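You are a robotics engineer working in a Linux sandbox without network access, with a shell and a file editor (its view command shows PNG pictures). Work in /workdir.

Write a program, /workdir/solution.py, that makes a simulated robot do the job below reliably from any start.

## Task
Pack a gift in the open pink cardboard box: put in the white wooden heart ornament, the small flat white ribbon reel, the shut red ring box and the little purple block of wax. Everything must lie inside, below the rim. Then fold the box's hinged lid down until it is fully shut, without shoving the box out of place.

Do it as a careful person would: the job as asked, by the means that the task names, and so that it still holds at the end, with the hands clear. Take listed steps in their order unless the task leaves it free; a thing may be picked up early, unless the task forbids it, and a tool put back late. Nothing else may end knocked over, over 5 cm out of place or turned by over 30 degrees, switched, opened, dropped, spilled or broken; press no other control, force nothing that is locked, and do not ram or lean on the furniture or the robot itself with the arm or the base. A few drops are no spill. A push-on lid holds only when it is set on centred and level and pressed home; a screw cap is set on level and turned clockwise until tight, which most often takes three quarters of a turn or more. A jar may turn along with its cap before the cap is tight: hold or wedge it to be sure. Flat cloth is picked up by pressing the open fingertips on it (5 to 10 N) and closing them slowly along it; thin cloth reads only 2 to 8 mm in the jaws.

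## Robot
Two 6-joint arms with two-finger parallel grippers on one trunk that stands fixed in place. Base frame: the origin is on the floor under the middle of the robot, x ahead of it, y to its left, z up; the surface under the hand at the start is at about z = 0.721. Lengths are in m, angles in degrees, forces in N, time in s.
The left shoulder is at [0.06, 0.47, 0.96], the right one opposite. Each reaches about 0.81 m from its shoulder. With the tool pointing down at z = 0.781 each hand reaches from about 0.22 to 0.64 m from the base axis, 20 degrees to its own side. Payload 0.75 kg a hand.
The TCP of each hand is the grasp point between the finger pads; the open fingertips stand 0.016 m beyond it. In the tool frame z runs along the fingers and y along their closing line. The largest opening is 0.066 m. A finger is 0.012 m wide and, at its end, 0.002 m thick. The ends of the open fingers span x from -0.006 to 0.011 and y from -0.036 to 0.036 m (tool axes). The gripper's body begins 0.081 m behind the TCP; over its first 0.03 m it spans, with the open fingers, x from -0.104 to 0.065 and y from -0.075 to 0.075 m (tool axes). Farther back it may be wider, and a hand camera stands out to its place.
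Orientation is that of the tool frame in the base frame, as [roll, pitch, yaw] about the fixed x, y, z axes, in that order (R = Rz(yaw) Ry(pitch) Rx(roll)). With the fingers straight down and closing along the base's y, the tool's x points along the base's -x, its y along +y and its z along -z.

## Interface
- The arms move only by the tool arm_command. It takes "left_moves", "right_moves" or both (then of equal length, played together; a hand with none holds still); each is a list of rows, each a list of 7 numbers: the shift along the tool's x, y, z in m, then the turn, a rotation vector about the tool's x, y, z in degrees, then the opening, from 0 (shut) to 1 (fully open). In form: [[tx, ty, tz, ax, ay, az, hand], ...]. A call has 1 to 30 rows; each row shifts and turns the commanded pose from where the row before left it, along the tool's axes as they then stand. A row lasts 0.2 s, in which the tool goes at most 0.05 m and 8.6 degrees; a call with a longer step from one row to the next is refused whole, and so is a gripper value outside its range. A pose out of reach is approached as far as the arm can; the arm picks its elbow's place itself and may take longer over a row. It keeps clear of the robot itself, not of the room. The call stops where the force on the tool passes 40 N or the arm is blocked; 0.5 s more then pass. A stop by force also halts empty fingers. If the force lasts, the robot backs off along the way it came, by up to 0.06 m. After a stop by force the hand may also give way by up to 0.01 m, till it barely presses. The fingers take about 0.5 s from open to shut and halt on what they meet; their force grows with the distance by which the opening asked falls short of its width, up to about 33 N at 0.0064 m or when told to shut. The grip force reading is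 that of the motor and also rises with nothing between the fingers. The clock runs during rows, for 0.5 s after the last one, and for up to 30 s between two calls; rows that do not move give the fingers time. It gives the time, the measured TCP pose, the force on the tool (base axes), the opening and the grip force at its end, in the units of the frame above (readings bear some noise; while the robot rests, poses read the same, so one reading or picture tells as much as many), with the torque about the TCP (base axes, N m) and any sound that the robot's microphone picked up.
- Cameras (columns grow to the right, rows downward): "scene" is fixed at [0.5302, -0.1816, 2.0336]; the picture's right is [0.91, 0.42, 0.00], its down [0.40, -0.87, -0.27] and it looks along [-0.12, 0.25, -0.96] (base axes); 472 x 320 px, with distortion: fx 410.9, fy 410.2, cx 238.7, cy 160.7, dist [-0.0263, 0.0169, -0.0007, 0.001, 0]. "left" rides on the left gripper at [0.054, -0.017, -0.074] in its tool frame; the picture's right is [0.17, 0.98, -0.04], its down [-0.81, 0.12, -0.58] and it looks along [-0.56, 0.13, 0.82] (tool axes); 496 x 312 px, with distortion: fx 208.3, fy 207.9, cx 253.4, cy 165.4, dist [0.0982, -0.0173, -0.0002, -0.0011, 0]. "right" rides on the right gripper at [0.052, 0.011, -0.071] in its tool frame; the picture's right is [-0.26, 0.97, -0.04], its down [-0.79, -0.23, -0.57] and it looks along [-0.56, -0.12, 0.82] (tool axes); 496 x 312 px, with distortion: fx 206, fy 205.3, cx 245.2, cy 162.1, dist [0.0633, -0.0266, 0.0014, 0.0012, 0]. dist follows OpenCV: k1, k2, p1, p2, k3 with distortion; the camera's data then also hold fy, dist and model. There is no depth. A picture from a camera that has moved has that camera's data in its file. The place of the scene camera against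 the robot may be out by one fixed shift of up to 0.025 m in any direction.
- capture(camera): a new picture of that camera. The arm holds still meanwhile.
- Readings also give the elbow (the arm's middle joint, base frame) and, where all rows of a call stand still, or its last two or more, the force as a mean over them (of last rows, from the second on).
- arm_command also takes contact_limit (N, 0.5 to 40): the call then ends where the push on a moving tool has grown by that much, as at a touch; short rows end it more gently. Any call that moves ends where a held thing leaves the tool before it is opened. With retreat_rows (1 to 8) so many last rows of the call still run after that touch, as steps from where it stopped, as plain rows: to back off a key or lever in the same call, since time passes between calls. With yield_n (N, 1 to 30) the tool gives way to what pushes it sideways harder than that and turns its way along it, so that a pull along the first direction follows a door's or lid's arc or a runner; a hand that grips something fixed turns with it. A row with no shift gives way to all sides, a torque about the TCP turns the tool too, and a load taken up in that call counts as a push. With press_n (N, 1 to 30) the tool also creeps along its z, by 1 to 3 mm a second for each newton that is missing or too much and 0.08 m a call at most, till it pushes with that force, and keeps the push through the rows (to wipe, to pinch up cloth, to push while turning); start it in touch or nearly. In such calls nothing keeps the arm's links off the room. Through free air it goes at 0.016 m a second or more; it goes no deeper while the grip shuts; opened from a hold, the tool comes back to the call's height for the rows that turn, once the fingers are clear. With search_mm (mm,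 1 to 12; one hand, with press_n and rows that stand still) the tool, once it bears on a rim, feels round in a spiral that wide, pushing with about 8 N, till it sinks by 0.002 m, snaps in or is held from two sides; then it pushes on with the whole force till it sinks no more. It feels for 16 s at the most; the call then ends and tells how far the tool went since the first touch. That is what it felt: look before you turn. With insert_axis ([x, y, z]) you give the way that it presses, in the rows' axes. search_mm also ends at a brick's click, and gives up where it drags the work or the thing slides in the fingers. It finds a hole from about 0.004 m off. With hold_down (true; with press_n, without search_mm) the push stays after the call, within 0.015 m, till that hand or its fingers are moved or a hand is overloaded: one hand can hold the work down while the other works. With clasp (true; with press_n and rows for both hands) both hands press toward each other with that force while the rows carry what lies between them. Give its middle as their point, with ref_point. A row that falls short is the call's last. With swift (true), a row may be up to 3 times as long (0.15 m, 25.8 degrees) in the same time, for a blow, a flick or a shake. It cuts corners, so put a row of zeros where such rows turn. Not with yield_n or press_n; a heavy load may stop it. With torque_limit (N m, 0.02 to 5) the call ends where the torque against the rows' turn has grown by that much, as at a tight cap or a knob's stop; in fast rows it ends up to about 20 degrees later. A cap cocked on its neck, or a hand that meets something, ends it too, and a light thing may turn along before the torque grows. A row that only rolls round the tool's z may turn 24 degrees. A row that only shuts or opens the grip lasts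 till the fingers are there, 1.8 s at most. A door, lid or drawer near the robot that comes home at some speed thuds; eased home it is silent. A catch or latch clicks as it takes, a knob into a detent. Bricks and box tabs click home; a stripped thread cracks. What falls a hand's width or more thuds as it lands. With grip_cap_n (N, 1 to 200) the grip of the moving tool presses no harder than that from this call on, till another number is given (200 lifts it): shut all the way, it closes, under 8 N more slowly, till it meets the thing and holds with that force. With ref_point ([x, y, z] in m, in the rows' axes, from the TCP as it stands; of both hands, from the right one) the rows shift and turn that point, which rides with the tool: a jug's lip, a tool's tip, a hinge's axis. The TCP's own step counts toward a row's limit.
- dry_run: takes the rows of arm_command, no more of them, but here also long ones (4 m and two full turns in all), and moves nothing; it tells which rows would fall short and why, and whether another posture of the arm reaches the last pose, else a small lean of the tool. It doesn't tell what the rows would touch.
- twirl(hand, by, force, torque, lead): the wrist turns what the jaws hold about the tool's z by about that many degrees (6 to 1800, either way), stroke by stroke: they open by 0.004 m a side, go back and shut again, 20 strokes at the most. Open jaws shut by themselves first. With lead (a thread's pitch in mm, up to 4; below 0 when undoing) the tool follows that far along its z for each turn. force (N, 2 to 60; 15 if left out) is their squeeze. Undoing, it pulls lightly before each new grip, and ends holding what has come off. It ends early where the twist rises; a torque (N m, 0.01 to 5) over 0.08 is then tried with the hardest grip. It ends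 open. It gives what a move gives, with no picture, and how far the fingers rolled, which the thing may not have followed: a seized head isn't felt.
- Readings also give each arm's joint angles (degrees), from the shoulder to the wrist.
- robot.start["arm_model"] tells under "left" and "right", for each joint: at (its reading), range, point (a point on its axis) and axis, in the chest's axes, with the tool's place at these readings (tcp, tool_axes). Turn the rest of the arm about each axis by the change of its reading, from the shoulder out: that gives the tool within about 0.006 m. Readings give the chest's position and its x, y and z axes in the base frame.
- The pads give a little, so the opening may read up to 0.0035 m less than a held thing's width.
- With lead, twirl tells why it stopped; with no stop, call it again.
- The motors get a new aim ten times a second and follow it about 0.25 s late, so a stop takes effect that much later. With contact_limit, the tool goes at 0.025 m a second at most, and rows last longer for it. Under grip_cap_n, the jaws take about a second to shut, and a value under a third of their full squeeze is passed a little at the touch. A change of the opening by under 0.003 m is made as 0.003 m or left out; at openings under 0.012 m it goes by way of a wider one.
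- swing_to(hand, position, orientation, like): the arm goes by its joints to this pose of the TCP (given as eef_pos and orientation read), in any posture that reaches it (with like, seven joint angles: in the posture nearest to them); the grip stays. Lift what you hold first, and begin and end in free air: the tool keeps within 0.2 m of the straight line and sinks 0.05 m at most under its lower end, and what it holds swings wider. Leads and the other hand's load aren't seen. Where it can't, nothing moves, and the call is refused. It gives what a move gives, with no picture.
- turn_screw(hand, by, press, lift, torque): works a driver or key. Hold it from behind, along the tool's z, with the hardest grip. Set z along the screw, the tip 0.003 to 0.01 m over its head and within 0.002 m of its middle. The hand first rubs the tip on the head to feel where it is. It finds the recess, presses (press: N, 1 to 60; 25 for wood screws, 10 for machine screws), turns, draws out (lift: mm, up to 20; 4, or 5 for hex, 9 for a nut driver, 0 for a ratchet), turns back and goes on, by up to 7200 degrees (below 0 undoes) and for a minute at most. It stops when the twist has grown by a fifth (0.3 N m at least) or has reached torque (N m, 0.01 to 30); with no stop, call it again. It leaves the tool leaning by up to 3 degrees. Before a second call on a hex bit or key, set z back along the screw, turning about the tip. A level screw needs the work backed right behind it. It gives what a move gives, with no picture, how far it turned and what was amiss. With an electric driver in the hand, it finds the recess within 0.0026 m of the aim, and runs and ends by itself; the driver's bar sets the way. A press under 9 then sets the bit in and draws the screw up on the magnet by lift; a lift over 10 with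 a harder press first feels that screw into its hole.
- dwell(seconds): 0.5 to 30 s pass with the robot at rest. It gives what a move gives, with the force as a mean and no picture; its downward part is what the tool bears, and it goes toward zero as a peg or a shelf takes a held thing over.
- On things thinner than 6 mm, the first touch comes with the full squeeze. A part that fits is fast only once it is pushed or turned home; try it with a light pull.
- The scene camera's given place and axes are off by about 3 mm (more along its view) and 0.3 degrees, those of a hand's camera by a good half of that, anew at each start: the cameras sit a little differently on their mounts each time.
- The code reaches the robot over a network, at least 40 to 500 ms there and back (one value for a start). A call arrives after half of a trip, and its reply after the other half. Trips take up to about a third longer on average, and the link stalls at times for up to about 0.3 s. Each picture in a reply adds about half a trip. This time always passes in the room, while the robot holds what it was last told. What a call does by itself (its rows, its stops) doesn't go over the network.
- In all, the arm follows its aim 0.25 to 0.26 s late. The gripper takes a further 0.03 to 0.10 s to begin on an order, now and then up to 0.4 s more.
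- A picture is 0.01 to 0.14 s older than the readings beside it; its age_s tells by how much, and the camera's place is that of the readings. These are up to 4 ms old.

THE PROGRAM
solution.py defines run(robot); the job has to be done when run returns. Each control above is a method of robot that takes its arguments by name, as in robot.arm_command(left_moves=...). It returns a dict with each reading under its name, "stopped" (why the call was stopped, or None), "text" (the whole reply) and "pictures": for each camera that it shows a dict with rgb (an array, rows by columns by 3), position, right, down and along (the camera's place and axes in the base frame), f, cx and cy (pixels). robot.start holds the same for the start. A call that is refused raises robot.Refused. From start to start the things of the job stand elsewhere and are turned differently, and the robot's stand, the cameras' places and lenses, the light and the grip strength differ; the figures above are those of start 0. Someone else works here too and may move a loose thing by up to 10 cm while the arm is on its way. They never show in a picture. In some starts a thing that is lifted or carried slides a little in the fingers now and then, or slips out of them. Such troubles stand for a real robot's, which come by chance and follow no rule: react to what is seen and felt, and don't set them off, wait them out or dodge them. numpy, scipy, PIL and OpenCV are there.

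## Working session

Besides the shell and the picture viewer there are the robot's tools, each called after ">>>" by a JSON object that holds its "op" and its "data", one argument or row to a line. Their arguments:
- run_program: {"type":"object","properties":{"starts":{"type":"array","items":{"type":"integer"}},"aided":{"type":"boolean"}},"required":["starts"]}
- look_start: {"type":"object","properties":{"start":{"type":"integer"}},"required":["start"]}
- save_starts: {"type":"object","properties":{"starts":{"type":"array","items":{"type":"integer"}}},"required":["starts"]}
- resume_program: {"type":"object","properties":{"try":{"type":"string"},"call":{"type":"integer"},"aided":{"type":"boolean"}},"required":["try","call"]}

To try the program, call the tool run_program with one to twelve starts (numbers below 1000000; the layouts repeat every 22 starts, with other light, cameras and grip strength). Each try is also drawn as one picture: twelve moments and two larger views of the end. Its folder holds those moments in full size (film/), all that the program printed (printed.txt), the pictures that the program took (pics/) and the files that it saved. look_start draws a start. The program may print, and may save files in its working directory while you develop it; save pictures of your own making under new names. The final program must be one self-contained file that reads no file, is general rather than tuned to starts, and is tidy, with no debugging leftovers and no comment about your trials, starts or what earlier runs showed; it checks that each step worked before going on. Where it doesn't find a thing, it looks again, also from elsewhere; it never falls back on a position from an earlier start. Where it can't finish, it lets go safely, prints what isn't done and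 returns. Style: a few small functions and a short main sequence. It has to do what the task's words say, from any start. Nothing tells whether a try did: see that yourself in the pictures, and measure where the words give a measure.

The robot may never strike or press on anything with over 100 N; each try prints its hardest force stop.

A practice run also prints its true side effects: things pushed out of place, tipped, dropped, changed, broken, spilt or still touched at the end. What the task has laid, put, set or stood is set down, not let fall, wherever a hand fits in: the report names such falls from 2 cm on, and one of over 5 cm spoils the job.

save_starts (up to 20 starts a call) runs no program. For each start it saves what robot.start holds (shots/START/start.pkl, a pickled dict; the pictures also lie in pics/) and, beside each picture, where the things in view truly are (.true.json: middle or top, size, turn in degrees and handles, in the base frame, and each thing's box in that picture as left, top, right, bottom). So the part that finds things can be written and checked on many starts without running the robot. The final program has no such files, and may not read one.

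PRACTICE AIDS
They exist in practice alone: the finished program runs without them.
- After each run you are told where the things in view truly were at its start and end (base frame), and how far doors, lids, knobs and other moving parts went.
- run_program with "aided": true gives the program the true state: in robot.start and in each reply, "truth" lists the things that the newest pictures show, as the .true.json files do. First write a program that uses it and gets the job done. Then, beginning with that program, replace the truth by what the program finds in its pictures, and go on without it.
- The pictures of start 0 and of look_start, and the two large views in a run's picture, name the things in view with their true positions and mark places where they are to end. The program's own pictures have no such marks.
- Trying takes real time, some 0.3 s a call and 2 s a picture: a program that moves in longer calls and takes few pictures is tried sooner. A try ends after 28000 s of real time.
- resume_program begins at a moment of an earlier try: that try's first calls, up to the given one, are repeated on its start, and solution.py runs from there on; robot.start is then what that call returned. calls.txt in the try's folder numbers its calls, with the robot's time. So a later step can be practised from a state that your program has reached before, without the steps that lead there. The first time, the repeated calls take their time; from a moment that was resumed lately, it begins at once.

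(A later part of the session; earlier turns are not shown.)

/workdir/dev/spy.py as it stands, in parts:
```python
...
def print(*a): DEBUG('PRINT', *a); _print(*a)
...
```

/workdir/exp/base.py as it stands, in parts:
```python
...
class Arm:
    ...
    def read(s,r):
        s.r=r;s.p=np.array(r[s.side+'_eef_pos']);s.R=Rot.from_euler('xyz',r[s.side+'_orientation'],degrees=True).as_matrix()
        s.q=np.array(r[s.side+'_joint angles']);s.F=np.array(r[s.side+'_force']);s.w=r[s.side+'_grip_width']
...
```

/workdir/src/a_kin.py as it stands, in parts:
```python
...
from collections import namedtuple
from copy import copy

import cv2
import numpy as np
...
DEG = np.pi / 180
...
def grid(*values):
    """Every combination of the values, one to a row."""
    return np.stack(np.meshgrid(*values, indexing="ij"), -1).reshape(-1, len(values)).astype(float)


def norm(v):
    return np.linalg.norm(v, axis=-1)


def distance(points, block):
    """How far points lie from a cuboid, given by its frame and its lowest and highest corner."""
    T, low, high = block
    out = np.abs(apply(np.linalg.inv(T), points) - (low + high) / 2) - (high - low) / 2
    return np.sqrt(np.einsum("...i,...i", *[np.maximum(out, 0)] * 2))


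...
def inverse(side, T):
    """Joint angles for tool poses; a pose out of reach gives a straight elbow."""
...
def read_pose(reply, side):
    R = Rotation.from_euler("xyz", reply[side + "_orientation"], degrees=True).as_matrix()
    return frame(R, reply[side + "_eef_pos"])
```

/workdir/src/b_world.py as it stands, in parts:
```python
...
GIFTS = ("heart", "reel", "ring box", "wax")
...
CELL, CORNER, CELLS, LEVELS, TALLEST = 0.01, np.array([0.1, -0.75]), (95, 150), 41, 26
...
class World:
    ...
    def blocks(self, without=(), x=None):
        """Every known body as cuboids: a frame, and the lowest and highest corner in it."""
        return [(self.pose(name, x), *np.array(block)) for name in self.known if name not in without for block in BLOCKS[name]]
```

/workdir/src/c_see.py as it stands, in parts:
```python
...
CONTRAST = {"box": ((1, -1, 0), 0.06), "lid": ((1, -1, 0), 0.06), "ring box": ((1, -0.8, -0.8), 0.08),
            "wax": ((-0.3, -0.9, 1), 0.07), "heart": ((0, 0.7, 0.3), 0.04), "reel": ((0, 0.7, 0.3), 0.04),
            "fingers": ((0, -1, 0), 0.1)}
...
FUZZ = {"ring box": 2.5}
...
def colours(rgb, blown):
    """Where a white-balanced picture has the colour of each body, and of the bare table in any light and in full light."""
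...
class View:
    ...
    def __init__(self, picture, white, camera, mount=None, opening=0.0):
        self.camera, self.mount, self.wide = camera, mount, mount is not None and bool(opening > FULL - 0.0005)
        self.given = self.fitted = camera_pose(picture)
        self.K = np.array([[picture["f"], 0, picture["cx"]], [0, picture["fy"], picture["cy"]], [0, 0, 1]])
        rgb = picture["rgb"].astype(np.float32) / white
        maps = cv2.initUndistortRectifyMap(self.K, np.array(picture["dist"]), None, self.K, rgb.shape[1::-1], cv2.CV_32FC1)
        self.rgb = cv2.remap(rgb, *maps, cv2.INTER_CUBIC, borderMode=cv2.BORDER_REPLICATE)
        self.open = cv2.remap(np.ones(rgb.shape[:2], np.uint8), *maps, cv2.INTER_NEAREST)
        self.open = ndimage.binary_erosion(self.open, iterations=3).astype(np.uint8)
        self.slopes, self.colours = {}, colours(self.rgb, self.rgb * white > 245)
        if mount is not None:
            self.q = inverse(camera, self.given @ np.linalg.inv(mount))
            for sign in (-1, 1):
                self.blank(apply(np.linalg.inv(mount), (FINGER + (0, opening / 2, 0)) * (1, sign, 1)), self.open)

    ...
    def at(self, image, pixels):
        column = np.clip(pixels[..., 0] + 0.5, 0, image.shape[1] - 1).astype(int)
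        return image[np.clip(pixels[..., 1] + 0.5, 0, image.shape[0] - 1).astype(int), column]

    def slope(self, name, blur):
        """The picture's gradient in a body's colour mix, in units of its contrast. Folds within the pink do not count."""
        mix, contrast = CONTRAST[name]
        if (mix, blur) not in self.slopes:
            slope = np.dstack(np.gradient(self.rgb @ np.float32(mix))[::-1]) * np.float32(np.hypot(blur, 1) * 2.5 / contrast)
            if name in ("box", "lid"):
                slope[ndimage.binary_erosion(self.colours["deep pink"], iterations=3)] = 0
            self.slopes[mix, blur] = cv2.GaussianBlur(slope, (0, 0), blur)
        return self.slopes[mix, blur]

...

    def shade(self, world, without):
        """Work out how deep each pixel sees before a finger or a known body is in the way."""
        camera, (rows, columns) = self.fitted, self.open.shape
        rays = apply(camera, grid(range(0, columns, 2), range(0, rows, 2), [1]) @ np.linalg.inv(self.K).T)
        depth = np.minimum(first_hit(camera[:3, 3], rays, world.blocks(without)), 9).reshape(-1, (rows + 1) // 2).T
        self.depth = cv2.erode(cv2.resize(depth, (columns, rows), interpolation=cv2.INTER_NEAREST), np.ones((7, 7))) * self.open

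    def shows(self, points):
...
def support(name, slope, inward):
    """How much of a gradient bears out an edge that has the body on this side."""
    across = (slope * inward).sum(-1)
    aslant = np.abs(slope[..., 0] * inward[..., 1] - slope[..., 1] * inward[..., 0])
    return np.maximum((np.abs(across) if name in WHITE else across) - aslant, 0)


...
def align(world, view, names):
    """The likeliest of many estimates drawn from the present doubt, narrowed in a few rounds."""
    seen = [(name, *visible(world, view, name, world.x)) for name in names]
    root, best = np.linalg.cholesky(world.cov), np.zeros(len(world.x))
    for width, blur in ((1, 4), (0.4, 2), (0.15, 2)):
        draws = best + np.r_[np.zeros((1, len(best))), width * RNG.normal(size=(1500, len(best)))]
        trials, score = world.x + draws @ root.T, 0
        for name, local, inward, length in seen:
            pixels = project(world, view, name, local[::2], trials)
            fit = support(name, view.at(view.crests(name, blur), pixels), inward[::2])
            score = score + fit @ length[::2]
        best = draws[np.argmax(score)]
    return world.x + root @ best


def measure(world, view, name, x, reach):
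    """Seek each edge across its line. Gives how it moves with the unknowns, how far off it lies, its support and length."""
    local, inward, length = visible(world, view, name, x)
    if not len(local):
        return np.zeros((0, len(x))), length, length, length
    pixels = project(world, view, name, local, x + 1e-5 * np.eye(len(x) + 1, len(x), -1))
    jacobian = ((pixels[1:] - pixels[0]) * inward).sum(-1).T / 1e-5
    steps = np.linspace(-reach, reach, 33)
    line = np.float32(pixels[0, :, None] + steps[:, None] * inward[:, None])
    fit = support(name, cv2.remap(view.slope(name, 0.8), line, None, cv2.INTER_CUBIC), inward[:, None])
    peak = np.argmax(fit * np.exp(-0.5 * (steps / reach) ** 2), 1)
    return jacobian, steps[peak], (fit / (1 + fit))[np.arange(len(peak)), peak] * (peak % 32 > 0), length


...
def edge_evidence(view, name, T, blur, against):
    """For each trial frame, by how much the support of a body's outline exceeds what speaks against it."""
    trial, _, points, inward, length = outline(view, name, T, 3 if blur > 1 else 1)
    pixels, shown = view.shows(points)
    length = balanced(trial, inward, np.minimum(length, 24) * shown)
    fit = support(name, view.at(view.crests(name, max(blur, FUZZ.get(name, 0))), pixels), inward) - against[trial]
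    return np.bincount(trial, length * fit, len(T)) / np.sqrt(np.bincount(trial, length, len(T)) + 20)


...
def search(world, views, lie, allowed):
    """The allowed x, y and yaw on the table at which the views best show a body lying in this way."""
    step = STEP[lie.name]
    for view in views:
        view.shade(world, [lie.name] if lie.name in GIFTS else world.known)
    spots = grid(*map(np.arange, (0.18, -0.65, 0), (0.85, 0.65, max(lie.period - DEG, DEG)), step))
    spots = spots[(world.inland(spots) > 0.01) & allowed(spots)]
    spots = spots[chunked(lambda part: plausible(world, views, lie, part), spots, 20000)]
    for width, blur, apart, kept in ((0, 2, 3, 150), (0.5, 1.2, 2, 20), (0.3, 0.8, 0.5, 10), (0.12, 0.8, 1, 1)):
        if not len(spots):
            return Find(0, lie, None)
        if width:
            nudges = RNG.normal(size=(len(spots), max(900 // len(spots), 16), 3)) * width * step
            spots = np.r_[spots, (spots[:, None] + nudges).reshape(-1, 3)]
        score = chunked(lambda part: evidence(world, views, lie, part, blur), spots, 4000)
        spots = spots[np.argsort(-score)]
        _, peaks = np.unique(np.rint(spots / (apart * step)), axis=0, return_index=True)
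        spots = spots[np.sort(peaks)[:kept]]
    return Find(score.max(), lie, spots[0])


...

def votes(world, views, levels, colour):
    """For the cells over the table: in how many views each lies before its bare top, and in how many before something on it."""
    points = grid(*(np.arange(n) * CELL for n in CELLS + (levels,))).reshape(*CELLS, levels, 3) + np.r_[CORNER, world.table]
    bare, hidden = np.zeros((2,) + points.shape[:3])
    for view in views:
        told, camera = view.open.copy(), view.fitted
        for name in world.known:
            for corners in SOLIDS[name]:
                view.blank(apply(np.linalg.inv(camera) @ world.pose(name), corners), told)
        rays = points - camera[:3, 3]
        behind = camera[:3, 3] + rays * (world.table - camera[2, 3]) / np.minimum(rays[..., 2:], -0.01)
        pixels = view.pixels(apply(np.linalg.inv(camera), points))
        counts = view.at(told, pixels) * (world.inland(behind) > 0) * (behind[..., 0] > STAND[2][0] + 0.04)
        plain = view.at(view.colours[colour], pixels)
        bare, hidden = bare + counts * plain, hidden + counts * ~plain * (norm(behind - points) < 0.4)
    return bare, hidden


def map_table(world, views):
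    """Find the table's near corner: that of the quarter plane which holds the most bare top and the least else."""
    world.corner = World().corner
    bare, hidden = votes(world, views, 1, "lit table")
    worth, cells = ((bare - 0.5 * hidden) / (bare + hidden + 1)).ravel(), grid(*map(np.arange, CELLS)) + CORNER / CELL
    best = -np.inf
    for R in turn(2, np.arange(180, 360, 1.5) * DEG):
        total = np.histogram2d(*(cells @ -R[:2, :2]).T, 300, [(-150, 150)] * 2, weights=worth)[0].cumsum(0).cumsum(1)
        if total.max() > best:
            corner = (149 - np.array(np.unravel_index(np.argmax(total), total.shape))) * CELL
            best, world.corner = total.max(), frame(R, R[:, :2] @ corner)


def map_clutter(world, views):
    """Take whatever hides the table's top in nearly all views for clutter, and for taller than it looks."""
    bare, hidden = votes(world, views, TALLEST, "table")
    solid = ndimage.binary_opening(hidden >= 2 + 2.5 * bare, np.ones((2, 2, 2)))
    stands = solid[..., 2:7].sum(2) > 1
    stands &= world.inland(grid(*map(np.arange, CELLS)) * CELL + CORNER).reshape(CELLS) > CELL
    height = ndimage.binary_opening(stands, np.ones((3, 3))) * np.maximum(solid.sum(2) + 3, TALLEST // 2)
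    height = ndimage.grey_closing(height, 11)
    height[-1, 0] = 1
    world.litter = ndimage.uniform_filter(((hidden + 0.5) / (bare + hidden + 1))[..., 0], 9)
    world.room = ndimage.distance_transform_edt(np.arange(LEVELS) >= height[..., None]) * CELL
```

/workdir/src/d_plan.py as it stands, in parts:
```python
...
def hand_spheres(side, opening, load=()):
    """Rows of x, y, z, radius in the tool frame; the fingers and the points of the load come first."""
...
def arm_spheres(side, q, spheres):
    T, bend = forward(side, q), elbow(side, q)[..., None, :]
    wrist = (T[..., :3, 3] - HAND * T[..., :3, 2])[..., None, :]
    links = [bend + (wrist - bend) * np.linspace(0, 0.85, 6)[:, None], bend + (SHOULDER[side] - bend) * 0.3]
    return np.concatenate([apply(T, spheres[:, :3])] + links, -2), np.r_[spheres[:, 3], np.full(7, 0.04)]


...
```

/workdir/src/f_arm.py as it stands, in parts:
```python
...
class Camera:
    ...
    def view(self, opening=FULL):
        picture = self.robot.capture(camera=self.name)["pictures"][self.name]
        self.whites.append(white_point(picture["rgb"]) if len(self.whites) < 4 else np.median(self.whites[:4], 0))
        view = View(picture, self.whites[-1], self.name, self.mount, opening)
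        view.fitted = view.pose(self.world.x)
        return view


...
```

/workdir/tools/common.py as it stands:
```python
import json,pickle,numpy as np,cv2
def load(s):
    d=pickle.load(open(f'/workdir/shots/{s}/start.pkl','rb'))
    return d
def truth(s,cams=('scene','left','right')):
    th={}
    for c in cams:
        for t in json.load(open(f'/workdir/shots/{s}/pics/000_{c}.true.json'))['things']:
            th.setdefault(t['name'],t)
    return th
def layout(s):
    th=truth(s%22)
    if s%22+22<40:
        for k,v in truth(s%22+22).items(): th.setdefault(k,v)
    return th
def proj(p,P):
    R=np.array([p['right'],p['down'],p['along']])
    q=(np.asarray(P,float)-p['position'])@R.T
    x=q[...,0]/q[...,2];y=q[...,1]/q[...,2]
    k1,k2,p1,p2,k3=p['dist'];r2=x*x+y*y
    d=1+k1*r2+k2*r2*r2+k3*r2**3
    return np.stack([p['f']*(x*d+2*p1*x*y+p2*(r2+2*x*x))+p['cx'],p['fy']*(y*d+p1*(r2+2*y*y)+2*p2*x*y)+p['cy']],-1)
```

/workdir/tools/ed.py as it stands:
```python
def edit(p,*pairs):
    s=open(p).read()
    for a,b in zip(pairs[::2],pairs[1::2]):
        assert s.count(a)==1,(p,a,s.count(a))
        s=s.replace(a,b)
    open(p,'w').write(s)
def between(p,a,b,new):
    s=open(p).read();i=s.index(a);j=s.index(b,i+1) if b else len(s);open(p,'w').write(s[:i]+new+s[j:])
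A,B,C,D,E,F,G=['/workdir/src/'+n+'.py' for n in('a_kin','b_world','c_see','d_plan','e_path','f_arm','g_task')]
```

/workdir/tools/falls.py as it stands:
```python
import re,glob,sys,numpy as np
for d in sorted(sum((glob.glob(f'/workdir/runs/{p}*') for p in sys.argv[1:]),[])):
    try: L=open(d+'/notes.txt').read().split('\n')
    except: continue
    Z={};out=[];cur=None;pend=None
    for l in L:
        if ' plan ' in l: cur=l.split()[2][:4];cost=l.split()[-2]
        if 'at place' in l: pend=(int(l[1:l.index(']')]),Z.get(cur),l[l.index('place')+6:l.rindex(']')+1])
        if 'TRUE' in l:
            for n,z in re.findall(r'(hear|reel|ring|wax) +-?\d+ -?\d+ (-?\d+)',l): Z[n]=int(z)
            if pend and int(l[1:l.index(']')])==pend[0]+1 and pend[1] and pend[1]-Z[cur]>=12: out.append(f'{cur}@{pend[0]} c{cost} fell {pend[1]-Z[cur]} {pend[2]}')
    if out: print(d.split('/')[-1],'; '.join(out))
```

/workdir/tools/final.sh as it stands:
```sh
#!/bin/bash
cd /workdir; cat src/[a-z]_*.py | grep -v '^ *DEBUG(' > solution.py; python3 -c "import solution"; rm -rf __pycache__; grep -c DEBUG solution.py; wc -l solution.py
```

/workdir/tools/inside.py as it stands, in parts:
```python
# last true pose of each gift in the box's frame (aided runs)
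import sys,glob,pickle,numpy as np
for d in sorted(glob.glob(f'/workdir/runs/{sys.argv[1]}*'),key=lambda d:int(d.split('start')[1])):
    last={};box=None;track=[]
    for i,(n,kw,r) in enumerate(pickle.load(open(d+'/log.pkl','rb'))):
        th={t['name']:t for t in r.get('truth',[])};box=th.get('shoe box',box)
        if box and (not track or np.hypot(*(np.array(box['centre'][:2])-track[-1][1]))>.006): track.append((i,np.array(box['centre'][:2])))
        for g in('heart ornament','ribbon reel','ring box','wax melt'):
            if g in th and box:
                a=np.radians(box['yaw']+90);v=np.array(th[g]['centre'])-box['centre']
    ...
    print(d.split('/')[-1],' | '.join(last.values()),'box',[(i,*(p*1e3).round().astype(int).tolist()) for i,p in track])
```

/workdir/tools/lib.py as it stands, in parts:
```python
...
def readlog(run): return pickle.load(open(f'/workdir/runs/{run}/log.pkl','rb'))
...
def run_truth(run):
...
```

>>> {"op": "run_program", "data": {
  "starts": [100,101,104,105,106,109],
  "aided": true
}}

```text
start 100: the program ran to its end; ended at 455 s after 187 calls; force stops 0; side effects: none; picture: runs/029_start100/film.png
truly, at the start (base frame, m): heart ornament middle [0.353, -0.048, 0.763], turned 62.0 degrees; shoe box middle [0.597, 0.075, 0.769], turned 156.0 degrees; ribbon reel middle [0.363, 0.095, 0.729], turned -2.0 degrees; ring box middle [0.339, 0.185, 0.732], turned 44.0 degrees; wax melt middle [0.367, 0.263, 0.729], turned -85.0 degrees; shoe box lid middle [0.523, -0.095, 0.964], turned to 105.0 degrees (shut 0.0, open 105.0); punch lever middle [0.335, -0.273, 0.919], turned to -0.0 degrees (shut 0.0, open 35.0); punch ram middle [0.34, -0.225, 0.81], slid to -0.0 (shut 0.0, open 0.016)
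truly, at the end (base frame, m): shoe box middle [0.597, 0.075, 0.769], turned 156.0 degrees; shoe box lid middle [0.6, 0.082, 0.818], turned to -0.0 degrees (shut 0.0, open 105.0); punch lever middle [0.335, -0.273, 0.919], turned to -0.0 degrees (shut 0.0, open 35.0)
truly, parts that move: shoe box lid turns from 0 (shut) to 105 (open) degrees: 105 at the start, -0 to 105 on the way, -0 at the end; punch lever turns from 0 (shut) to 35 (open) degrees: -0 at the start, -0 to -0 on the way, -0 at the end; punch ram slides from 0 (shut) to 16 (open) mm: -0 at the start, -0 to -0 on the way, -0 at the end; ring box lid turns from 0 (shut) to 105 (open) degrees: -0 at the start, -0 to -0 on the way, -0 at the end; label printer lid turns from 0 (shut) to 105 (open) degrees: -0 at the start, -0 to -0 on the way, -0 at the end; label printer print button slides from 0 (shut) to 3 (open) mm: -0 at the start, -0 to -0 on the way, -0 at the end; counting money box lid turns from 0 (shut) to 105 (open) degrees: -0 at the start, -0 to -0 on the way, -0 at the end; bobble remover power slides from 0 (shut) to 14 (open) mm: 0 at the start, 0 to 0 on the way, 0 at the end

start 101: the program ran to its end; ended at 438 s after 184 calls; force stops 0; side effects: none; picture: runs/029_start101/film.png
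truly, at the start (base frame, m): heart ornament middle [0.269, -0.24, 0.766], turned 57.0 degrees; shoe box middle [0.59, -0.104, 0.773], turned 42.0 degrees; ribbon reel middle [0.359, 0.031, 0.732], turned 157.0 degrees; ring box middle [0.322, -0.141, 0.735], turned -134.0 degrees; wax melt middle [0.307, -0.042, 0.732], turned -103.0 degrees; shoe box lid middle [0.465, 0.033, 0.967], turned to 105.0 degrees (shut 0.0, open 105.0); punch lever middle [0.305, -0.475, 0.923], turned to -0.0 degrees (shut 0.0, open 35.0); punch ram middle [0.308, -0.427, 0.813], slid to -0.0 (shut 0.0, open 0.016)
truly, at the end (base frame, m): heart ornament middle [0.644, -0.173, 0.77], turned -137.0 degrees; shoe box middle [0.592, -0.103, 0.773], turned 43.0 degrees; ribbon reel middle [0.556, -0.027, 0.736], turned -160.0 degrees; ring box middle [0.557, -0.103, 0.739], turned 148.0 degrees; wax melt middle [0.617, -0.08, 0.736], turned -62.0 degrees; shoe box lid middle [0.597, -0.108, 0.822], turned to -0.0 degrees (shut 0.0, open 105.0); punch lever middle [0.305, -0.475, 0.923], turned to -0.0 degrees (shut 0.0, open 35.0); punch ram middle [0.308, -0.427, 0.813], slid to -0.0 (shut 0.0, open 0.016); leather punch press middle [0.306, -0.464, 0.786], turned -3.0 degrees
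truly, parts that move: shoe box lid turns from 0 (shut) to 105 (open) degrees: 105 at the start, -0 to 105 on the way, -0 at the end; punch lever turns from 0 (shut) to 35 (open) degrees: -0 at the start, -0 to -0 on the way, -0 at the end; punch ram slides from 0 (shut) to 16 (open) mm: -0 at the start, -0 to -0 on the way, -0 at the end; label printer lid turns from 0 (shut) to 105 (open) degrees: -0 at the start, -0 to -0 on the way, -0 at the end; ring box lid turns from 0 (shut) to 105 (open) degrees: -0 at the start, -0 to -0 on the way, -0 at the end; counting money box lid turns from 0 (shut) to 105 (open) degrees: -0 at the start, -0 to -0 on the way, -0 at the end; cordless clothes steamer power slides from 0 (shut) to 14 (open) mm: 0 at the start, 0 to 0 on the way, 0 at the end; bobble remover power slides from 0 (shut) to 14 (open) mm: -0 at the start, -0 to -0 on the way, -0 at the end

start 104: the program ran to its end; ended at 678 s after 300 calls; force stops 3, the hardest at 40 N; side effects: none; picture: runs/029_start104/film.png
truly, at the start (base frame, m): heart ornament middle [0.639, -0.25, 0.758], turned -106.0 degrees; shoe box middle [0.531, 0.068, 0.765], turned -44.0 degrees; ribbon reel middle [0.617, -0.102, 0.724], turned -141.0 degrees; ring box middle [0.441, -0.133, 0.727], turned -73.0 degrees; wax melt middle [0.372, -0.044, 0.724], turned -70.0 degrees; shoe box lid middle [0.66, 0.201, 0.959], turned to 105.0 degrees (shut 0.0, open 105.0)
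truly, at the end (base frame, m): shoe box middle [0.532, 0.069, 0.765], turned -44.0 degrees; shoe box lid middle [0.527, 0.064, 0.814], turned to -0.0 degrees (shut 0.0, open 105.0)
truly, parts that move: shoe box lid turns from 0 (shut) to 105 (open) degrees: 105 at the start, -0 to 105 on the way, -0 at the end; ring box lid turns from 0 (shut) to 105 (open) degrees: -0 at the start, -0 to -0 on the way, -0 at the end; punch lever turns from 0 (shut) to 35 (open) degrees: -0 at the start, -0 to -0 on the way, -0 at the end; punch ram slides from 0 (shut) to 16 (open) mm: -0 at the start, -0 to -0 on the way, -0 at the end; label printer lid turns from 0 (shut) to 105 (open) degrees: -0 at the start, -0 to -0 on the way, -0 at the end; counting money box lid turns from 0 (shut) to 105 (open) degrees: -0 at the start, -0 to -0 on the way, -0 at the end; label printer print button slides from 0 (shut) to 3 (open) mm: -0 at the start, -0 to -0 on the way, -0 at the end; bobble remover power slides from 0 (shut) to 14 (open) mm: -0 at the start, -0 to -0 on the way, -0 at the end
Trouble: the reel is not where it was

start 105: the program ran to its end; ended at 619 s after 222 calls; force stops 0; side effects: none; picture: runs/029_start105/film.png
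truly, at the start (base frame, m): heart ornament middle [0.28, -0.248, 0.764], turned -68.0 degrees; shoe box middle [0.535, -0.014, 0.77], turned -25.0 degrees; ribbon reel middle [0.303, -0.124, 0.729], turned 83.0 degrees; wax melt middle [0.317, 0.147, 0.729], turned 97.0 degrees; shoe box lid middle [0.613, 0.154, 0.964], turned to 105.0 degrees (shut 0.0, open 105.0); punch lever middle [0.284, -0.508, 0.92], turned to -0.0 degrees (shut 0.0, open 35.0); label printer lid middle [0.431, -0.406, 0.792], turned to -0.0 degrees (shut 0.0, open 105.0); leather punch press middle [0.285, -0.497, 0.783], turned -3.0 degrees; label printer middle [0.43, -0.432, 0.753], turned -2.0 degrees; counting money box lid middle [0.565, -0.405, 0.807], turned to -0.0 degrees (shut 0.0, open 105.0); label printer power button middle [0.469, -0.465, 0.743], slid to -0.0 (shut 0.0, open 0.003); label printer print button middle [0.468, -0.487, 0.743], slid to -0.0 (shut 0.0, open 0.003)
truly, at the end (base frame, m): heart ornament middle [0.573, 0.017, 0.768], turned -129.0 degrees; shoe box middle [0.535, -0.014, 0.77], turned -25.0 degrees; ribbon reel middle [0.499, -0.097, 0.733], turned -33.0 degrees; ring box middle [0.56, -0.055, 0.736], turned 123.0 degrees; wax melt middle [0.531, 0.055, 0.733], turned -114.0 degrees; shoe box lid middle [0.532, -0.02, 0.819], turned to -0.0 degrees (shut 0.0, open 105.0); punch lever middle [0.284, -0.508, 0.92], turned to -0.0 degrees (shut 0.0, open 35.0); leather punch press middle [0.285, -0.497, 0.783], turned -3.0 degrees; label printer lid middle [0.431, -0.406, 0.792], turned to -0.0 degrees (shut 0.0, open 105.0)
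truly, parts that move: shoe box lid turns from 0 (shut) to 105 (open) degrees: 105 at the start, -0 to 105 on the way, -0 at the end; punch lever turns from 0 (shut) to 35 (open) degrees: -0 at the start, -0 to -0 on the way, -0 at the end; label printer lid turns from 0 (shut) to 105 (open) degrees: -0 at the start, -0 to -0 on the way, -0 at the end; counting money box lid turns from 0 (shut) to 105 (open) degrees: -0 at the start, -0 to -0 on the way, -0 at the end; label printer power button slides from 0 (shut) to 3 (open) mm: -0 at the start, -0 to -0 on the way, -0 at the end; label printer print button slides from 0 (shut) to 3 (open) mm: -0 at the start, -0 to -0 on the way, -0 at the end; ring box lid turns from 0 (shut) to 105 (open) degrees: -0 at the start, -0 to -0 on the way, -0 at the end; bobble remover power slides from 0 (shut) to 14 (open) mm: -0 at the start, -0 to -0 on the way, -0 at the end
Trouble: the reel is not where it was

start 106: the program ran to its end; ended at 586 s after 230 calls; force stops 0; side effects: none; picture: runs/029_start106/film.png
truly, at the start (base frame, m): heart ornament middle [0.377, -0.095, 0.756], turned -40.0 degrees; shoe box middle [0.615, 0.099, 0.762], turned 180.0 degrees; ribbon reel middle [0.333, 0.159, 0.722], turned 64.0 degrees; ring box middle [0.344, 0.25, 0.725], turned 145.0 degrees; wax melt middle [0.466, 0.254, 0.722], turned 136.0 degrees; shoe box lid middle [0.615, -0.078, 0.959], turned to 101.9 degrees (shut 0.0, open 105.0); punch lever middle [0.362, -0.325, 0.912], turned to -0.0 degrees (shut 0.0, open 35.0); punch ram middle [0.361, -0.277, 0.803], slid to -0.0 (shut 0.0, open 0.016)
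truly, at the end (base frame, m): shoe box middle [0.62, 0.096, 0.762], turned 179.0 degrees; shoe box lid middle [0.62, 0.103, 0.811], turned to -0.0 degrees (shut 0.0, open 105.0); punch lever middle [0.362, -0.325, 0.912], turned to -0.0 degrees (shut 0.0, open 35.0)
truly, parts that move: shoe box lid turns from 0 (shut) to 105 (open) degrees: 101.9 at the start, -0 to 101.9 on the way, -0 at the end; punch lever turns from 0 (shut) to 35 (open) degrees: -0 at the start, -0 to -0 on the way, -0 at the end; punch ram slides from 0 (shut) to 16 (open) mm: -0 at the start, -0 to -0 on the way, -0 at the end; ring box lid turns from 0 (shut) to 105 (open) degrees: -0 at the start, -0 to -0 on the way, -0 at the end; label printer lid turns from 0 (shut) to 105 (open) degrees: -0 at the start, -0 to -0 on the way, -0 at the end; label printer power button slides from 0 (shut) to 3 (open) mm: -0 at the start, -0 to -0 on the way, -0 at the end; counting money box lid turns from 0 (shut) to 105 (open) degrees: -0 at the start, -0 to -0 on the way, -0 at the end; label printer print button slides from 0 (shut) to 3 (open) mm: -0 at the start, -0 to -0 on the way, -0 at the end
Trouble: the reel is not where it was

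start 109: the program ran to its end; ended at 497 s after 207 calls; force stops 0; side effects: none; picture: runs/029_start109/film.png
truly, at the start (base frame, m): heart ornament middle [0.388, -0.209, 0.76], turned 98.0 degrees; shoe box middle [0.517, -0.033, 0.766], turned 16.0 degrees; ribbon reel middle [0.332, 0.071, 0.726], turned -47.0 degrees; wax melt middle [0.301, -0.036, 0.726], turned 67.0 degrees; shoe box lid middle [0.466, 0.145, 0.961], turned to 105.0 degrees (shut 0.0, open 105.0); punch lever middle [0.3, -0.437, 0.916], turned to -0.0 degrees (shut 0.0, open 35.0); punch ram middle [0.302, -0.388, 0.807], slid to -0.0 (shut 0.0, open 0.016)
truly, at the end (base frame, m): heart ornament middle [0.498, 0.035, 0.764], turned -154.0 degrees; shoe box middle [0.519, -0.033, 0.766], turned 16.0 degrees; ribbon reel middle [0.553, -0.023, 0.73], turned -15.0 degrees; ring box middle [0.493, -0.079, 0.733], turned -170.0 degrees; wax melt middle [0.551, -0.097, 0.73], turned -104.0 degrees; shoe box lid middle [0.521, -0.039, 0.815], turned to -0.0 degrees (shut 0.0, open 105.0); punch lever middle [0.3, -0.437, 0.916], turned to -0.0 degrees (shut 0.0, open 35.0); punch ram middle [0.302, -0.388, 0.807], slid to -0.0 (shut 0.0, open 0.016)
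truly, parts that move: shoe box lid turns from 0 (shut) to 105 (open) degrees: 105 at the start, -0 to 105 on the way, -0 at the end; punch lever turns from 0 (shut) to 35 (open) degrees: -0 at the start, -0 to -0 on the way, -0 at the end; punch ram slides from 0 (shut) to 16 (open) mm: -0 at the start, -0 to -0 on the way, -0 at the end; ring box lid turns from 0 (shut) to 105 (open) degrees: -0 at the start, -0 to -0 on the way, -0 at the end; label printer lid turns from 0 (shut) to 105 (open) degrees: -0 at the start, -0 to -0 on the way, -0 at the end; counting money box lid turns from 0 (shut) to 105 (open) degrees: -0 at the start, -0 to -0 on the way, -0 at the end; bobble remover power slides from 0 (shut) to 14 (open) mm: -0 at the start, -0 to -0 on the way, -0 at the end; label printer print button slides from 0 (shut) to 3 (open) mm: -0 at the start, -0 to -0 on the way, -0 at the end
```

```bash
cd /workdir && export OMP_NUM_THREADS=1; python3 tools/brief.py 029 | cut -c1-420; python3 tools/falls.py 029; python3 tools/inside.py 029; for s in 104 105 106; do n=$(grep -n "PRINT" runs/029_start$s/notes.txt | head -1 | cut -d: -f1); head -$n runs/029_start$s/notes.txt | grep -E "ribb|strayed\? reel|PRINT" | tail -3 | cut -c1-150; done
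```

```text
029_start100 hear/l30(0.5,0.2) reel/l40(0.3,0.2) ring/l40(0.3,0.2) wax/l10(0.1,0.5) g104 >105.0 g104 >106.0 Sr[117.04__7._] T89 T62 T3 g6 >5.9 g4.5 >3.0 Sl[14.02_0._] T1 <179 ['click']>.. g1.5 >0.3 g0 >-1.2 calls 187
029_start101 hear/r30(0.2,0.3) reel/r30(0.2,0.2) ring/r10(0.1,0.4) wax/r30(0.2,0.2) g105 >107.1 g105 >105.3 Sr[116.32__7._] T90 T62 T7 T3 g3 >3.6 g3 >3.1 Sr[14.1_0._]....... T1.. <176 ['click']>.. g0 >-0.6 g0 >-1.0 calls 184
029_start104 hear/r20(0.5,0.3) reel/r40(0.2,0.6) 
    [70] !!Trouble: the reel is not where it was reel/r40(0.4,0.6) reel/l10(0.2,0.2) ring/r10(0.2,0.4) ring/l10(0.2,0.3) wax/r20(0.2,0.4) wax/l30(0.2,0.0) g104 >104.3 g104 >105.1 Sl[116.12__7._] <273 stopped in row 5 (left hand): the force on the tool passed its limit a> <274 stopped in row 6 (left hand): the force on the tool passed its limit a> <275 stopped in row 7 (left hand): the force on the tool passed its lim
029_start105 hear/r40(0.5,0.1) reel/r0(0.1,0.3) 
    [66] !!Trouble: the reel is not where it was reel/r0(0.1,0.3) ring/r30(0.2,0.3) wax/l10(0.2,0.7) g104 >104.7 g104 >105.0 Sl[115.99__7._] T88 T60 T3 g3 >7.6 g3 >3.7 Sr[14.7_0._] T1.. <214 ['click']>.. g0 >1.7 g0 >0.6 calls 222
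029_start106 hear/l40(0.3,0.3) reel/l40(0.3,0.3) 
    [67] !!Trouble: the reel is not where it was reel/l40(0.2,0.2) ring/l20(0.1,0.3) wax/l10(0.1,0.4) g102 >103.5 g102 >102.5 Sr[113.51__7._] T88 T60 T3 g4.5 >3.4 g4.5 >3.6 Sl[14.58_0._]...... T1. <222 ['click']>.. g0 >-0.9 g0 >-0.8 calls 230
029_start109 hear/r30(0.1,0.2) reel/r30(0.2,0.1) ring/r0(0.1,0.3) wax/r20(0.2,0.1) g105 >105.0 g105 >104.2 Sl[115.19__7._] T88 T61 T12 T3 g3 >5.1 g3 >3.9 Sr[14.94_0._]........ T1. <199 ['click']>.. g0 >0.1 g0 >0.2 calls 207
029_start100 hear 60,-2 top87 t0 | ribb -6,37 top18 t0 | ring -77,33 top24 t0 | wax  -70,-26 top18 t0 box [(0, 597, 75)]
029_start101 hear -87,10 top87 t0 | ribb 80,-26 top18 t0 | ring 24,26 top24 t0 | wax  -0,-34 top18 t0 box [(0, 590, -104)]
029_start104 hear -69,-41 top87 t0 | ribb 24,12 top18 t0 | ring -48,-2 top24 t0 | wax  63,-46 top18 t0 box [(0, 531, 68)]
029_start105 hear 44,-21 top87 t0 | ribb -90,-2 top18 t0 | wax  61,33 top18 t0 | ring -27,-40 top24 t0 box [(0, 535, -14)]
029_start106 hear 59,1 top86 t0 | ribb -35,41 top18 t0 | ring -36,-28 top24 t0 | wax  -85,-23 top18 t0 box [(0, 615, 99)]
029_start109 hear 71,1 top86 t0 | ribb 0,-35 top18 t0 | wax  -70,-13 top18 t0 | ring -37,38 top24 t0 box [(0, 517, -33)]
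[1] TRUE hear 639 -250 758 -106 0; box 531 68 765 -44 0; ribb 617 -102 724 -141 0; ring 441 -133 727 -73 0; wax  372 -44 724 -70 0; lid 105
[68] TRUE ribb 670 -132 724 -140 0
[70] PRINT Trouble: the reel is not where it was
[1] TRUE hear 280 -248 764 -68 0; box 535 -14 770 -25 0; ribb 303 -124 729 83 0; wax  317 147 729 97 0; lid 105
[64] TRUE ribb 330 -192 729 85 0
[66] PRINT Trouble: the reel is not where it was
[1] TRUE hear 377 -95 756 -40 0; box 615 99 762 180 0; ribb 333 159 722 64 0; ring 344 250 725 145 0; wax  466 254 722 136 0; lid 102
[65] TRUE ribb 361 105 722 65 0
[67] PRINT Trouble: the reel is not where it was
```

```bash
cd /workdir && export OMP_NUM_THREADS=1; awk -F'[][]' '$2>=268 && $2<=282' runs/029_start104/notes.txt | grep -vE "route|see" | cut -c1-150; python3 - <<'E'
exec(open('/workdir/tools/lib.py').read())
run='029_start104';log=readlog(run);w=run_truth(run);w.room=np.broadcast_to(1.,w.room.shape)
for i in range(270,278):
    n,kw,r=log[i]
    if n=='arm_command':
        q=inverse('left',read_pose(r,'left'));c,rad=arm_spheres('left',q,hand_spheres('left',0))
        print(i,'q',(q/DEG).round(),'tcp',np.round(r['left_eef_pos'],2),'F',r['left_force'],'gap to box/lid mm %.0f'%(1e3*min((distance(c,b)-rad).min() for b in w.blocks(GIFTS))),'lowest %.2f'%(c[:,2]-rad).min())
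E
```

```text
[269] gauge 104
[269] stroke cost 1.08
[269] stroke left [ 0.25  0.22 -0.06 -1.96  0.88 -1.59  0.16 -0.02] [116.12   7.  ]
[273] ROBOT stopped in row 5 (left hand): the force on the tool passed its limit at 40 N (the readings are from after the stop); the commanded pose is
[274] ROBOT stopped in row 6 (left hand): the force on the tool passed its limit at 40 N (the readings are from after the stop); the commanded pose is
[275] ROBOT stopped in row 7 (left hand): the force on the tool passed its limit at 40 N (the readings are from after the stop); the commanded pose is
[276] TRUE lid 88
[276] lid 88.8 [ 0.4   1.91 10.19] [26.3, -1.8, 4.0]
[277] TRUE lid 62
[277] lid 61.6 [ 0.38 -2.28  7.04] [19.8, -5.0, -0.4]
[278] TRUE lid 25
[278] lid 34.3 [0.7  1.69 5.68] [5.2, -0.1, 5.8]
[279] TRUE lid 3
[279] lid 7 [ 1.42 -1.04  1.15] [0.9, 1.3, 5.5]
270 q [-38. -10. 105.  26.  51.  50.] tcp [0.43 0.27 1.09] F [-4.0, 3.3, -1.1] gap to box/lid mm 154 lowest 1.08
271 q [  2.  51.  32. -61.  82. -33.] tcp [0.67 0.32 1.04] F [-35.4, -1.2, -7.4] gap to box/lid mm 49 lowest 1.02
273 q [  1.  50.  33. -61.  81. -33.] tcp [0.67 0.31 1.05] F [-34.8, -1.8, -7.4] gap to box/lid mm 45 lowest 1.02
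274 q [  2.  48.  34. -62.  81. -31.] tcp [0.67 0.31 1.07] F [-34.4, -2.0, -8.0] gap to box/lid mm 42 lowest 1.03
275 q [  1.  47.  37. -61.  79. -31.] tcp [0.67 0.31 1.07] F [-34.2, -2.1, -8.1] gap to box/lid mm 37 lowest 1.03
276 q [ -8.  26.  71. -61.  63. -22.] tcp [0.59 0.24 1.07] F [26.3, -1.8, 4.0] gap to box/lid mm -0 lowest 1.05
277 q [-20.  19.  91. -65.  46. -14.] tcp [0.53 0.16 1.02] F [19.8, -5.0, -0.4] gap to box/lid mm 14 lowest 1.00
```

```bash
cd /workdir && bash tools/final.sh && cp solution.py /tmp/final_v1.py && md5sum solution.py && grep -nE "truth|pickle|open\(|DEBUG|sleep|dwell" solution.py; awk 'length>130' solution.py | wc -l; grep -n "^ *#" solution.py | grep -v -- "-----" | cut -c1-170
```

```text
0
1630 solution.py
c2a67186d15685200f3481f9bb5ac6a1  solution.py
0
179:# Each body as cuboids (lowest and highest corner) for clearance, and as convex solids for its outline.
180:# The ring box's top is a solid of its own, for it stands out better than its sides.
214:# The usual way comes first. A flat heart is held by its foot or by a lobe. One that has rolled onto a lobe, or lies on top of
215:# another gift, has no holds of its own, for it is not set down like that.
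227:# The unknowns, each with how far it may be off at first. A camera has a turn and a shift, an arm the offsets of
228:# its joints (their mean, and as they are now), and a body x, y, yaw and the log of its scale.
255:        # Misplaced gifts may lie anyhow in the box, and are to be set down anew. For stuck ones no way into it was found.
258:        # The distance to the nearest clutter, the share of the top that is not bare, and the table's corner: none mapped yet.
344:# Per body: the mix of red, green and blue in which it stands out, and a contrast that counts as half an edge.
351:# The velvet's sheen blurs the ring box's outline by about this many pixels.
353:# Per body: the search's steps in x, y and yaw, and a few points inside it.
1083:# The least and the most for a way to push the lid: how far out on the open lid, what share less per radian of its turn, how far
1084:# aside, the tool's yaw, tilt and spin, the share of the turn that it follows, and how far per radian it hooks round the edge.
1131:# How far each joint stays off its command after turning down and after turning up, until it has been measured.
```

>>> {"op": "run_program", "data": {
  "starts": [220,221,222,223,224,225,226,227,228,229,230]
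}}

```text
start 220: the simulator could not run this start; take another

start 221: the program did not end by itself; ended at 76 s after 33 calls; force stops 0; side effects: none; picture: runs/030_start221/film.png
truly, at the start (base frame, m): heart ornament middle [0.675, -0.159, 0.761], turned -116.0 degrees; shoe box middle [0.651, 0.133, 0.767], turned 152.0 degrees; ribbon reel middle [0.609, -0.132, 0.727], turned 39.0 degrees; ring box middle [0.472, -0.031, 0.73], turned -174.0 degrees; wax melt middle [0.433, 0.155, 0.727], turned -154.0 degrees; shoe box lid middle [0.564, -0.031, 0.962], turned to 105.0 degrees (shut 0.0, open 105.0)
truly, at the end (base frame, m): heart ornament middle [0.675, -0.159, 0.761], turned -116.0 degrees; shoe box middle [0.651, 0.133, 0.767], turned 152.0 degrees; ribbon reel middle [0.609, -0.132, 0.727], turned 39.0 degrees; ring box middle [0.472, -0.031, 0.73], turned -174.0 degrees; wax melt middle [0.433, 0.155, 0.727], turned -154.0 degrees; shoe box lid middle [0.564, -0.031, 0.962], turned to 105.0 degrees (shut 0.0, open 105.0); ring box lid middle [0.472, -0.031, 0.751], turned to -0.0 degrees (shut 0.0, open 105.0)
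truly, parts that move: shoe box lid turns from 0 (shut) to 105 (open) degrees: 105 at the start, 105 to 105 on the way, 105 at the end; ring box lid turns from 0 (shut) to 105 (open) degrees: -0 at the start, -0 to -0 on the way, -0 at the end; punch lever turns from 0 (shut) to 35 (open) degrees: -0 at the start, -0 to -0 on the way, -0 at the end; punch ram slides from 0 (shut) to 16 (open) mm: -0 at the start, -0 to -0 on the way, -0 at the end; label printer lid turns from 0 (shut) to 105 (open) degrees: -0 at the start, -0 to -0 on the way, -0 at the end; counting money box lid turns from 0 (shut) to 105 (open) degrees: -0 at the start, -0 to -0 on the way, -0 at the end

start 222: the program did not end by itself; ended at 96 s after 39 calls; force stops 0; side effects: none; picture: runs/030_start222/film.png
truly, at the start (base frame, m): heart ornament middle [0.637, -0.179, 0.767], turned -173.0 degrees; shoe box middle [0.578, 0.15, 0.773], turned 160.0 degrees; ribbon reel middle [0.529, -0.142, 0.732], turned 165.0 degrees; ring box middle [0.461, -0.027, 0.735], turned -93.0 degrees; wax melt middle [0.407, 0.019, 0.732], turned 145.0 degrees; shoe box lid middle [0.516, -0.025, 0.967], turned to 105.0 degrees (shut 0.0, open 105.0)
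truly, at the end (base frame, m): heart ornament middle [0.637, -0.179, 0.767], turned -173.0 degrees; shoe box middle [0.578, 0.15, 0.773], turned 160.0 degrees; ribbon reel middle [0.529, -0.142, 0.732], turned 165.0 degrees; ring box middle [0.461, -0.027, 0.735], turned -93.0 degrees; wax melt middle [0.407, 0.019, 0.732], turned 145.0 degrees; shoe box lid middle [0.516, -0.025, 0.967], turned to 105.0 degrees (shut 0.0, open 105.0)
truly, parts that move: shoe box lid turns from 0 (shut) to 105 (open) degrees: 105 at the start, 105 to 105 on the way, 105 at the end; ring box lid turns from 0 (shut) to 105 (open) degrees: -0 at the start, -0 to -0 on the way, -0 at the end; left armrest turns from 0 (shut) to 90 (open) degrees: -0 at the start, -0 to -0 on the way, -0 at the end; punch lever turns from 0 (shut) to 35 (open) degrees: -0 at the start, -0 to -0 on the way, -0 at the end; punch ram slides from 0 (shut) to 16 (open) mm: -0 at the start, -0 to -0 on the way, -0 at the end; label printer lid turns from 0 (shut) to 105 (open) degrees: -0 at the start, -0 to -0 on the way, -0 at the end; counting money box lid turns from 0 (shut) to 105 (open) degrees: -0 at the start, -0 to -0 on the way, -0 at the end; label printer print button slides from 0 (shut) to 3 (open) mm: -0 at the start, -0 to -0 on the way, -0 at the end

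start 223: the simulator could not run this start; take another

start 224: the simulator could not run this start; take another

start 225: the program did not end by itself; ended at 84 s after 33 calls; force stops 0; side effects: none; picture: runs/030_start225/film.png
truly, at the start (base frame, m): heart ornament middle [0.363, -0.282, 0.759], turned 25.0 degrees; shoe box middle [0.513, 0.028, 0.765], turned -16.0 degrees; ribbon reel middle [0.44, -0.176, 0.724], turned 29.0 degrees; ring box middle [0.306, -0.105, 0.727], turned -155.0 degrees; wax melt middle [0.353, 0.059, 0.724], turned 158.0 degrees; shoe box lid middle [0.56, 0.195, 0.962], turned to 100.5 degrees (shut 0.0, open 105.0); punch lever middle [0.304, -0.492, 0.915], turned to -0.0 degrees (shut 0.0, open 35.0)
truly, at the end (base frame, m): heart ornament middle [0.363, -0.282, 0.759], turned 25.0 degrees; shoe box middle [0.513, 0.028, 0.765], turned -16.0 degrees; ribbon reel middle [0.44, -0.176, 0.724], turned 29.0 degrees; ring box middle [0.306, -0.105, 0.727], turned -155.0 degrees; wax melt middle [0.353, 0.059, 0.724], turned 158.0 degrees; shoe box lid middle [0.56, 0.195, 0.962], turned to 100.5 degrees (shut 0.0, open 105.0); counting money box lid middle [0.59, -0.386, 0.802], turned to -0.0 degrees (shut 0.0, open 105.0); ring box lid middle [0.306, -0.105, 0.748], turned to -0.0 degrees (shut 0.0, open 105.0); counting money box middle [0.59, -0.386, 0.757], turned -39.0 degrees; label printer lid middle [0.44, -0.397, 0.787], turned to -0.0 degrees (shut 0.0, open 105.0)
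truly, parts that move: shoe box lid turns from 0 (shut) to 105 (open) degrees: 100.5 at the start, 100.5 to 100.5 on the way, 100.5 at the end; punch lever turns from 0 (shut) to 35 (open) degrees: -0 at the start, -0 to -0 on the way, -0 at the end; punch ram slides from 0 (shut) to 16 (open) mm: -0 at the start, -0 to -0 on the way, -0 at the end; ring box lid turns from 0 (shut) to 105 (open) degrees: -0 at the start, -0 to -0 on the way, -0 at the end; label printer lid turns from 0 (shut) to 105 (open) degrees: -0 at the start, -0 to -0 on the way, -0 at the end; counting money box lid turns from 0 (shut) to 105 (open) degrees: -0 at the start, -0 to -0 on the way, -0 at the end; bobble remover power slides from 0 (shut) to 14 (open) mm: -0 at the start, -0 to -0 on the way, -0 at the end; label printer power button slides from 0 (shut) to 3 (open) mm: -0 at the start, -0 to -0 on the way, -0 at the end

start 226: the simulator could not run this start; take another

start 227: the simulator could not run this start; take another

start 228: the simulator could not run this start; take another

start 229: the simulator could not run this start; take another

start 230: the simulator could not run this start; take another
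```

```bash
cd /workdir; ls -d runs/030*; for d in runs/030_start221 runs/030_start222 runs/030_start225; do ls $d | tr '\n' ' '; echo; echo "printed:"; tail -5 $d/printed.txt | cut -c1-300; tail -2 $d/calls.txt | cut -c1-160; done; free -m; cat /sys/fs/cgroup/memory.events /sys/fs/cgroup/memory.max /sys/fs/cgroup/memory.peak 2>/dev/null | tr '\n' ' '; dmesg 2>/dev/null | tail -5 | cut -c1-200; df -h /workdir /tmp | cat; du -sh runs; ps aux --sort=-rss | head -4 | cut -c1-160
```

```text
runs/030_start220
runs/030_start221
runs/030_start222
runs/030_start223
runs/030_start224
runs/030_start225
runs/030_start226
runs/030_start227
runs/030_start228
runs/030_start229
runs/030_start230
calls.txt film film.png pics printed.txt solution.py 
printed:
32 75.3 s arm_command
33 75.5 s capture
calls.txt film film.png pics printed.txt solution.py 
printed:
38 95.6 s arm_command
39 96.0 s capture
calls.txt film film.png pics printed.txt solution.py 
printed:
32 83.3 s arm_command
33 83.5 s capture
               total        used        free      shared  buff/cache   available
Mem:            3984         311        3726          13         141        3672
Swap:              0           0           0
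Filesystem      Size  Used Avail Use% Mounted on
/dev/vda        252G  8.5G   73G  11% /
/dev/vda        252G  8.5G   73G  11% /
6.4G	runs
USER       PID %CPU %MEM    VSZ   RSS TTY      STAT START   TIME COMMAND
root         1  0.3  0.3  67420 14864 ?        S<Ll 07:07   2:50 /process_api --firecracker-init --addr 0.0.0.0:2024 --max-ws-buffer-size 32768 --block-local-co
agent    24972  0.0  0.1   7112  4204 ?        R    21:59   0:00 ps aux --sort=-rss
```

```bash
cd /workdir && export OMP_NUM_THREADS=1; cat > /tmp/e75.py <<'E'
exec(open('/workdir/tools/ed.py').read())
edit(A,'from copy import copy\n','from copy import copy\nfrom functools import lru_cache\n')
s=open(C).read()
a,b=s.index('    def slope(self, name, blur):'),s.index('    def shade(')
s=s[:a]+'''    @lru_cache(5)
    def slope(self, mix, contrast, blur):
        """The picture's gradient in a colour mix, in units of the contrast. Folds within the pink do not count."""
        slope = np.dstack(np.gradient(self.rgb @ np.float32(mix))[::-1]) * np.float32(np.hypot(blur, 1) * 2.5 / contrast)
        if (mix, contrast) == CONTRAST["box"]:
            slope[ndimage.binary_erosion(self.colours["deep pink"], iterations=3)] = 0
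        return cv2.GaussianBlur(slope, (0, 0), blur)

    @lru_cache(54)
    def crests(self, mix, contrast, blur):
        """The gradient scaled to less than 1, and the less the farther off the crest of an edge."""
        slope, side = self.slope(mix, contrast, blur), 2 * int(2 * blur) + 3
        slope = slope - cv2.GaussianBlur(slope, (0, 0), 1 + 2 * blur)
        top = cv2.dilate(norm(slope), np.ones((side, side))) + 1e-6
        return np.float16(slope * (norm(slope) / top / (1 + top))[..., None])

'''+s[b:]
open(C,'w').write(s)
edit(C,'self.slopes, self.colours = {}, colours(','self.colours = colours(',
'view.crests(name, blur)','view.crests(*CONTRAST[name], blur)',
'view.slope(name, 0.8)','view.slope(*CONTRAST[name], 0.8)',
'''    fit = support(name, view.at(view.crests(name, max(blur, FUZZ.get(name, 0))), pixels), inward) - against[trial]''',
'''    fit = support(name, view.at(view.crests(*CONTRAST[name], max(blur, FUZZ.get(name, 0))), pixels), inward) - against[trial]''',
'''        self.depth = cv2.erode(cv2.resize(depth, (columns, rows), interpolation=cv2.INTER_NEAREST), np.ones((7, 7))) * self.open
''','''        depth = cv2.resize(np.float32(depth), (columns, rows), interpolation=cv2.INTER_NEAREST)
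        self.depth = cv2.erode(depth, np.ones((7, 7))) * self.open
''',
'spots, 20000)','spots, 8000)','spots, 4000)','spots, 600)',
'''def votes(world, views, levels, colour):
    """For the cells over the table: in how many views each lies before its bare top, and in how many before something on it."""
    points = grid(*(np.arange(n) * CELL for n in CELLS + (levels,))).reshape(*CELLS, levels, 3) + np.r_[CORNER, world.table]
    bare, hidden = np.zeros((2,) + points.shape[:3])
''','''def votes(world, views, level, colour):
    """For a level of cells: in how many views each lies before the table's bare top, and in how many before something on it."""
    points = grid(*map(np.arange, CELLS), [level]).reshape(*CELLS, 3) * CELL + np.r_[CORNER, world.table]
    bare, hidden = np.zeros((2,) + CELLS)
''','votes(world, views, 1, "lit table")','votes(world, views, 0, "lit table")',
'votes(world, views, TALLEST, "table")','np.stack([votes(world, views, level, "table") for level in range(TALLEST)], -1)')
E
python3 /tmp/e75.py; grep -n "slopes" src/*.py; python3 tools/mem.py 1 > /tmp/o1 2>&1 & python3 tools/mem.py 5 slip=heart:1:8 > /tmp/o2 2>&1; wait; cat /tmp/o1 /tmp/o2 | cut -c1-400
```

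```text
after import rss 86 peak 88 anon 43
['heart', 'reel', 'ring box', 'wax'] lid -0 cpu 104 end rss 239 map_table 191(+1) search 248(+23) lid_evidence 239(+0) observe 248(+10) viewpoint 248(+0) route 248(+0) map_clutter 233(+27) plan_transfer 248(+0) plan_stroke 239(+0)
after import rss 86 peak 88 anon 43
Trouble: the heart slipped out of the fingers
['heart', 'reel', 'ring box', 'wax'] lid -0 cpu 168 end rss 261 map_table 241(+1) search 261(+23) lid_evidence 261(+0) observe 261(+7) viewpoint 261(+0) route 261(+0) map_clutter 254(+29) plan_transfer 267(+38) plan_stroke 261(+0)
```

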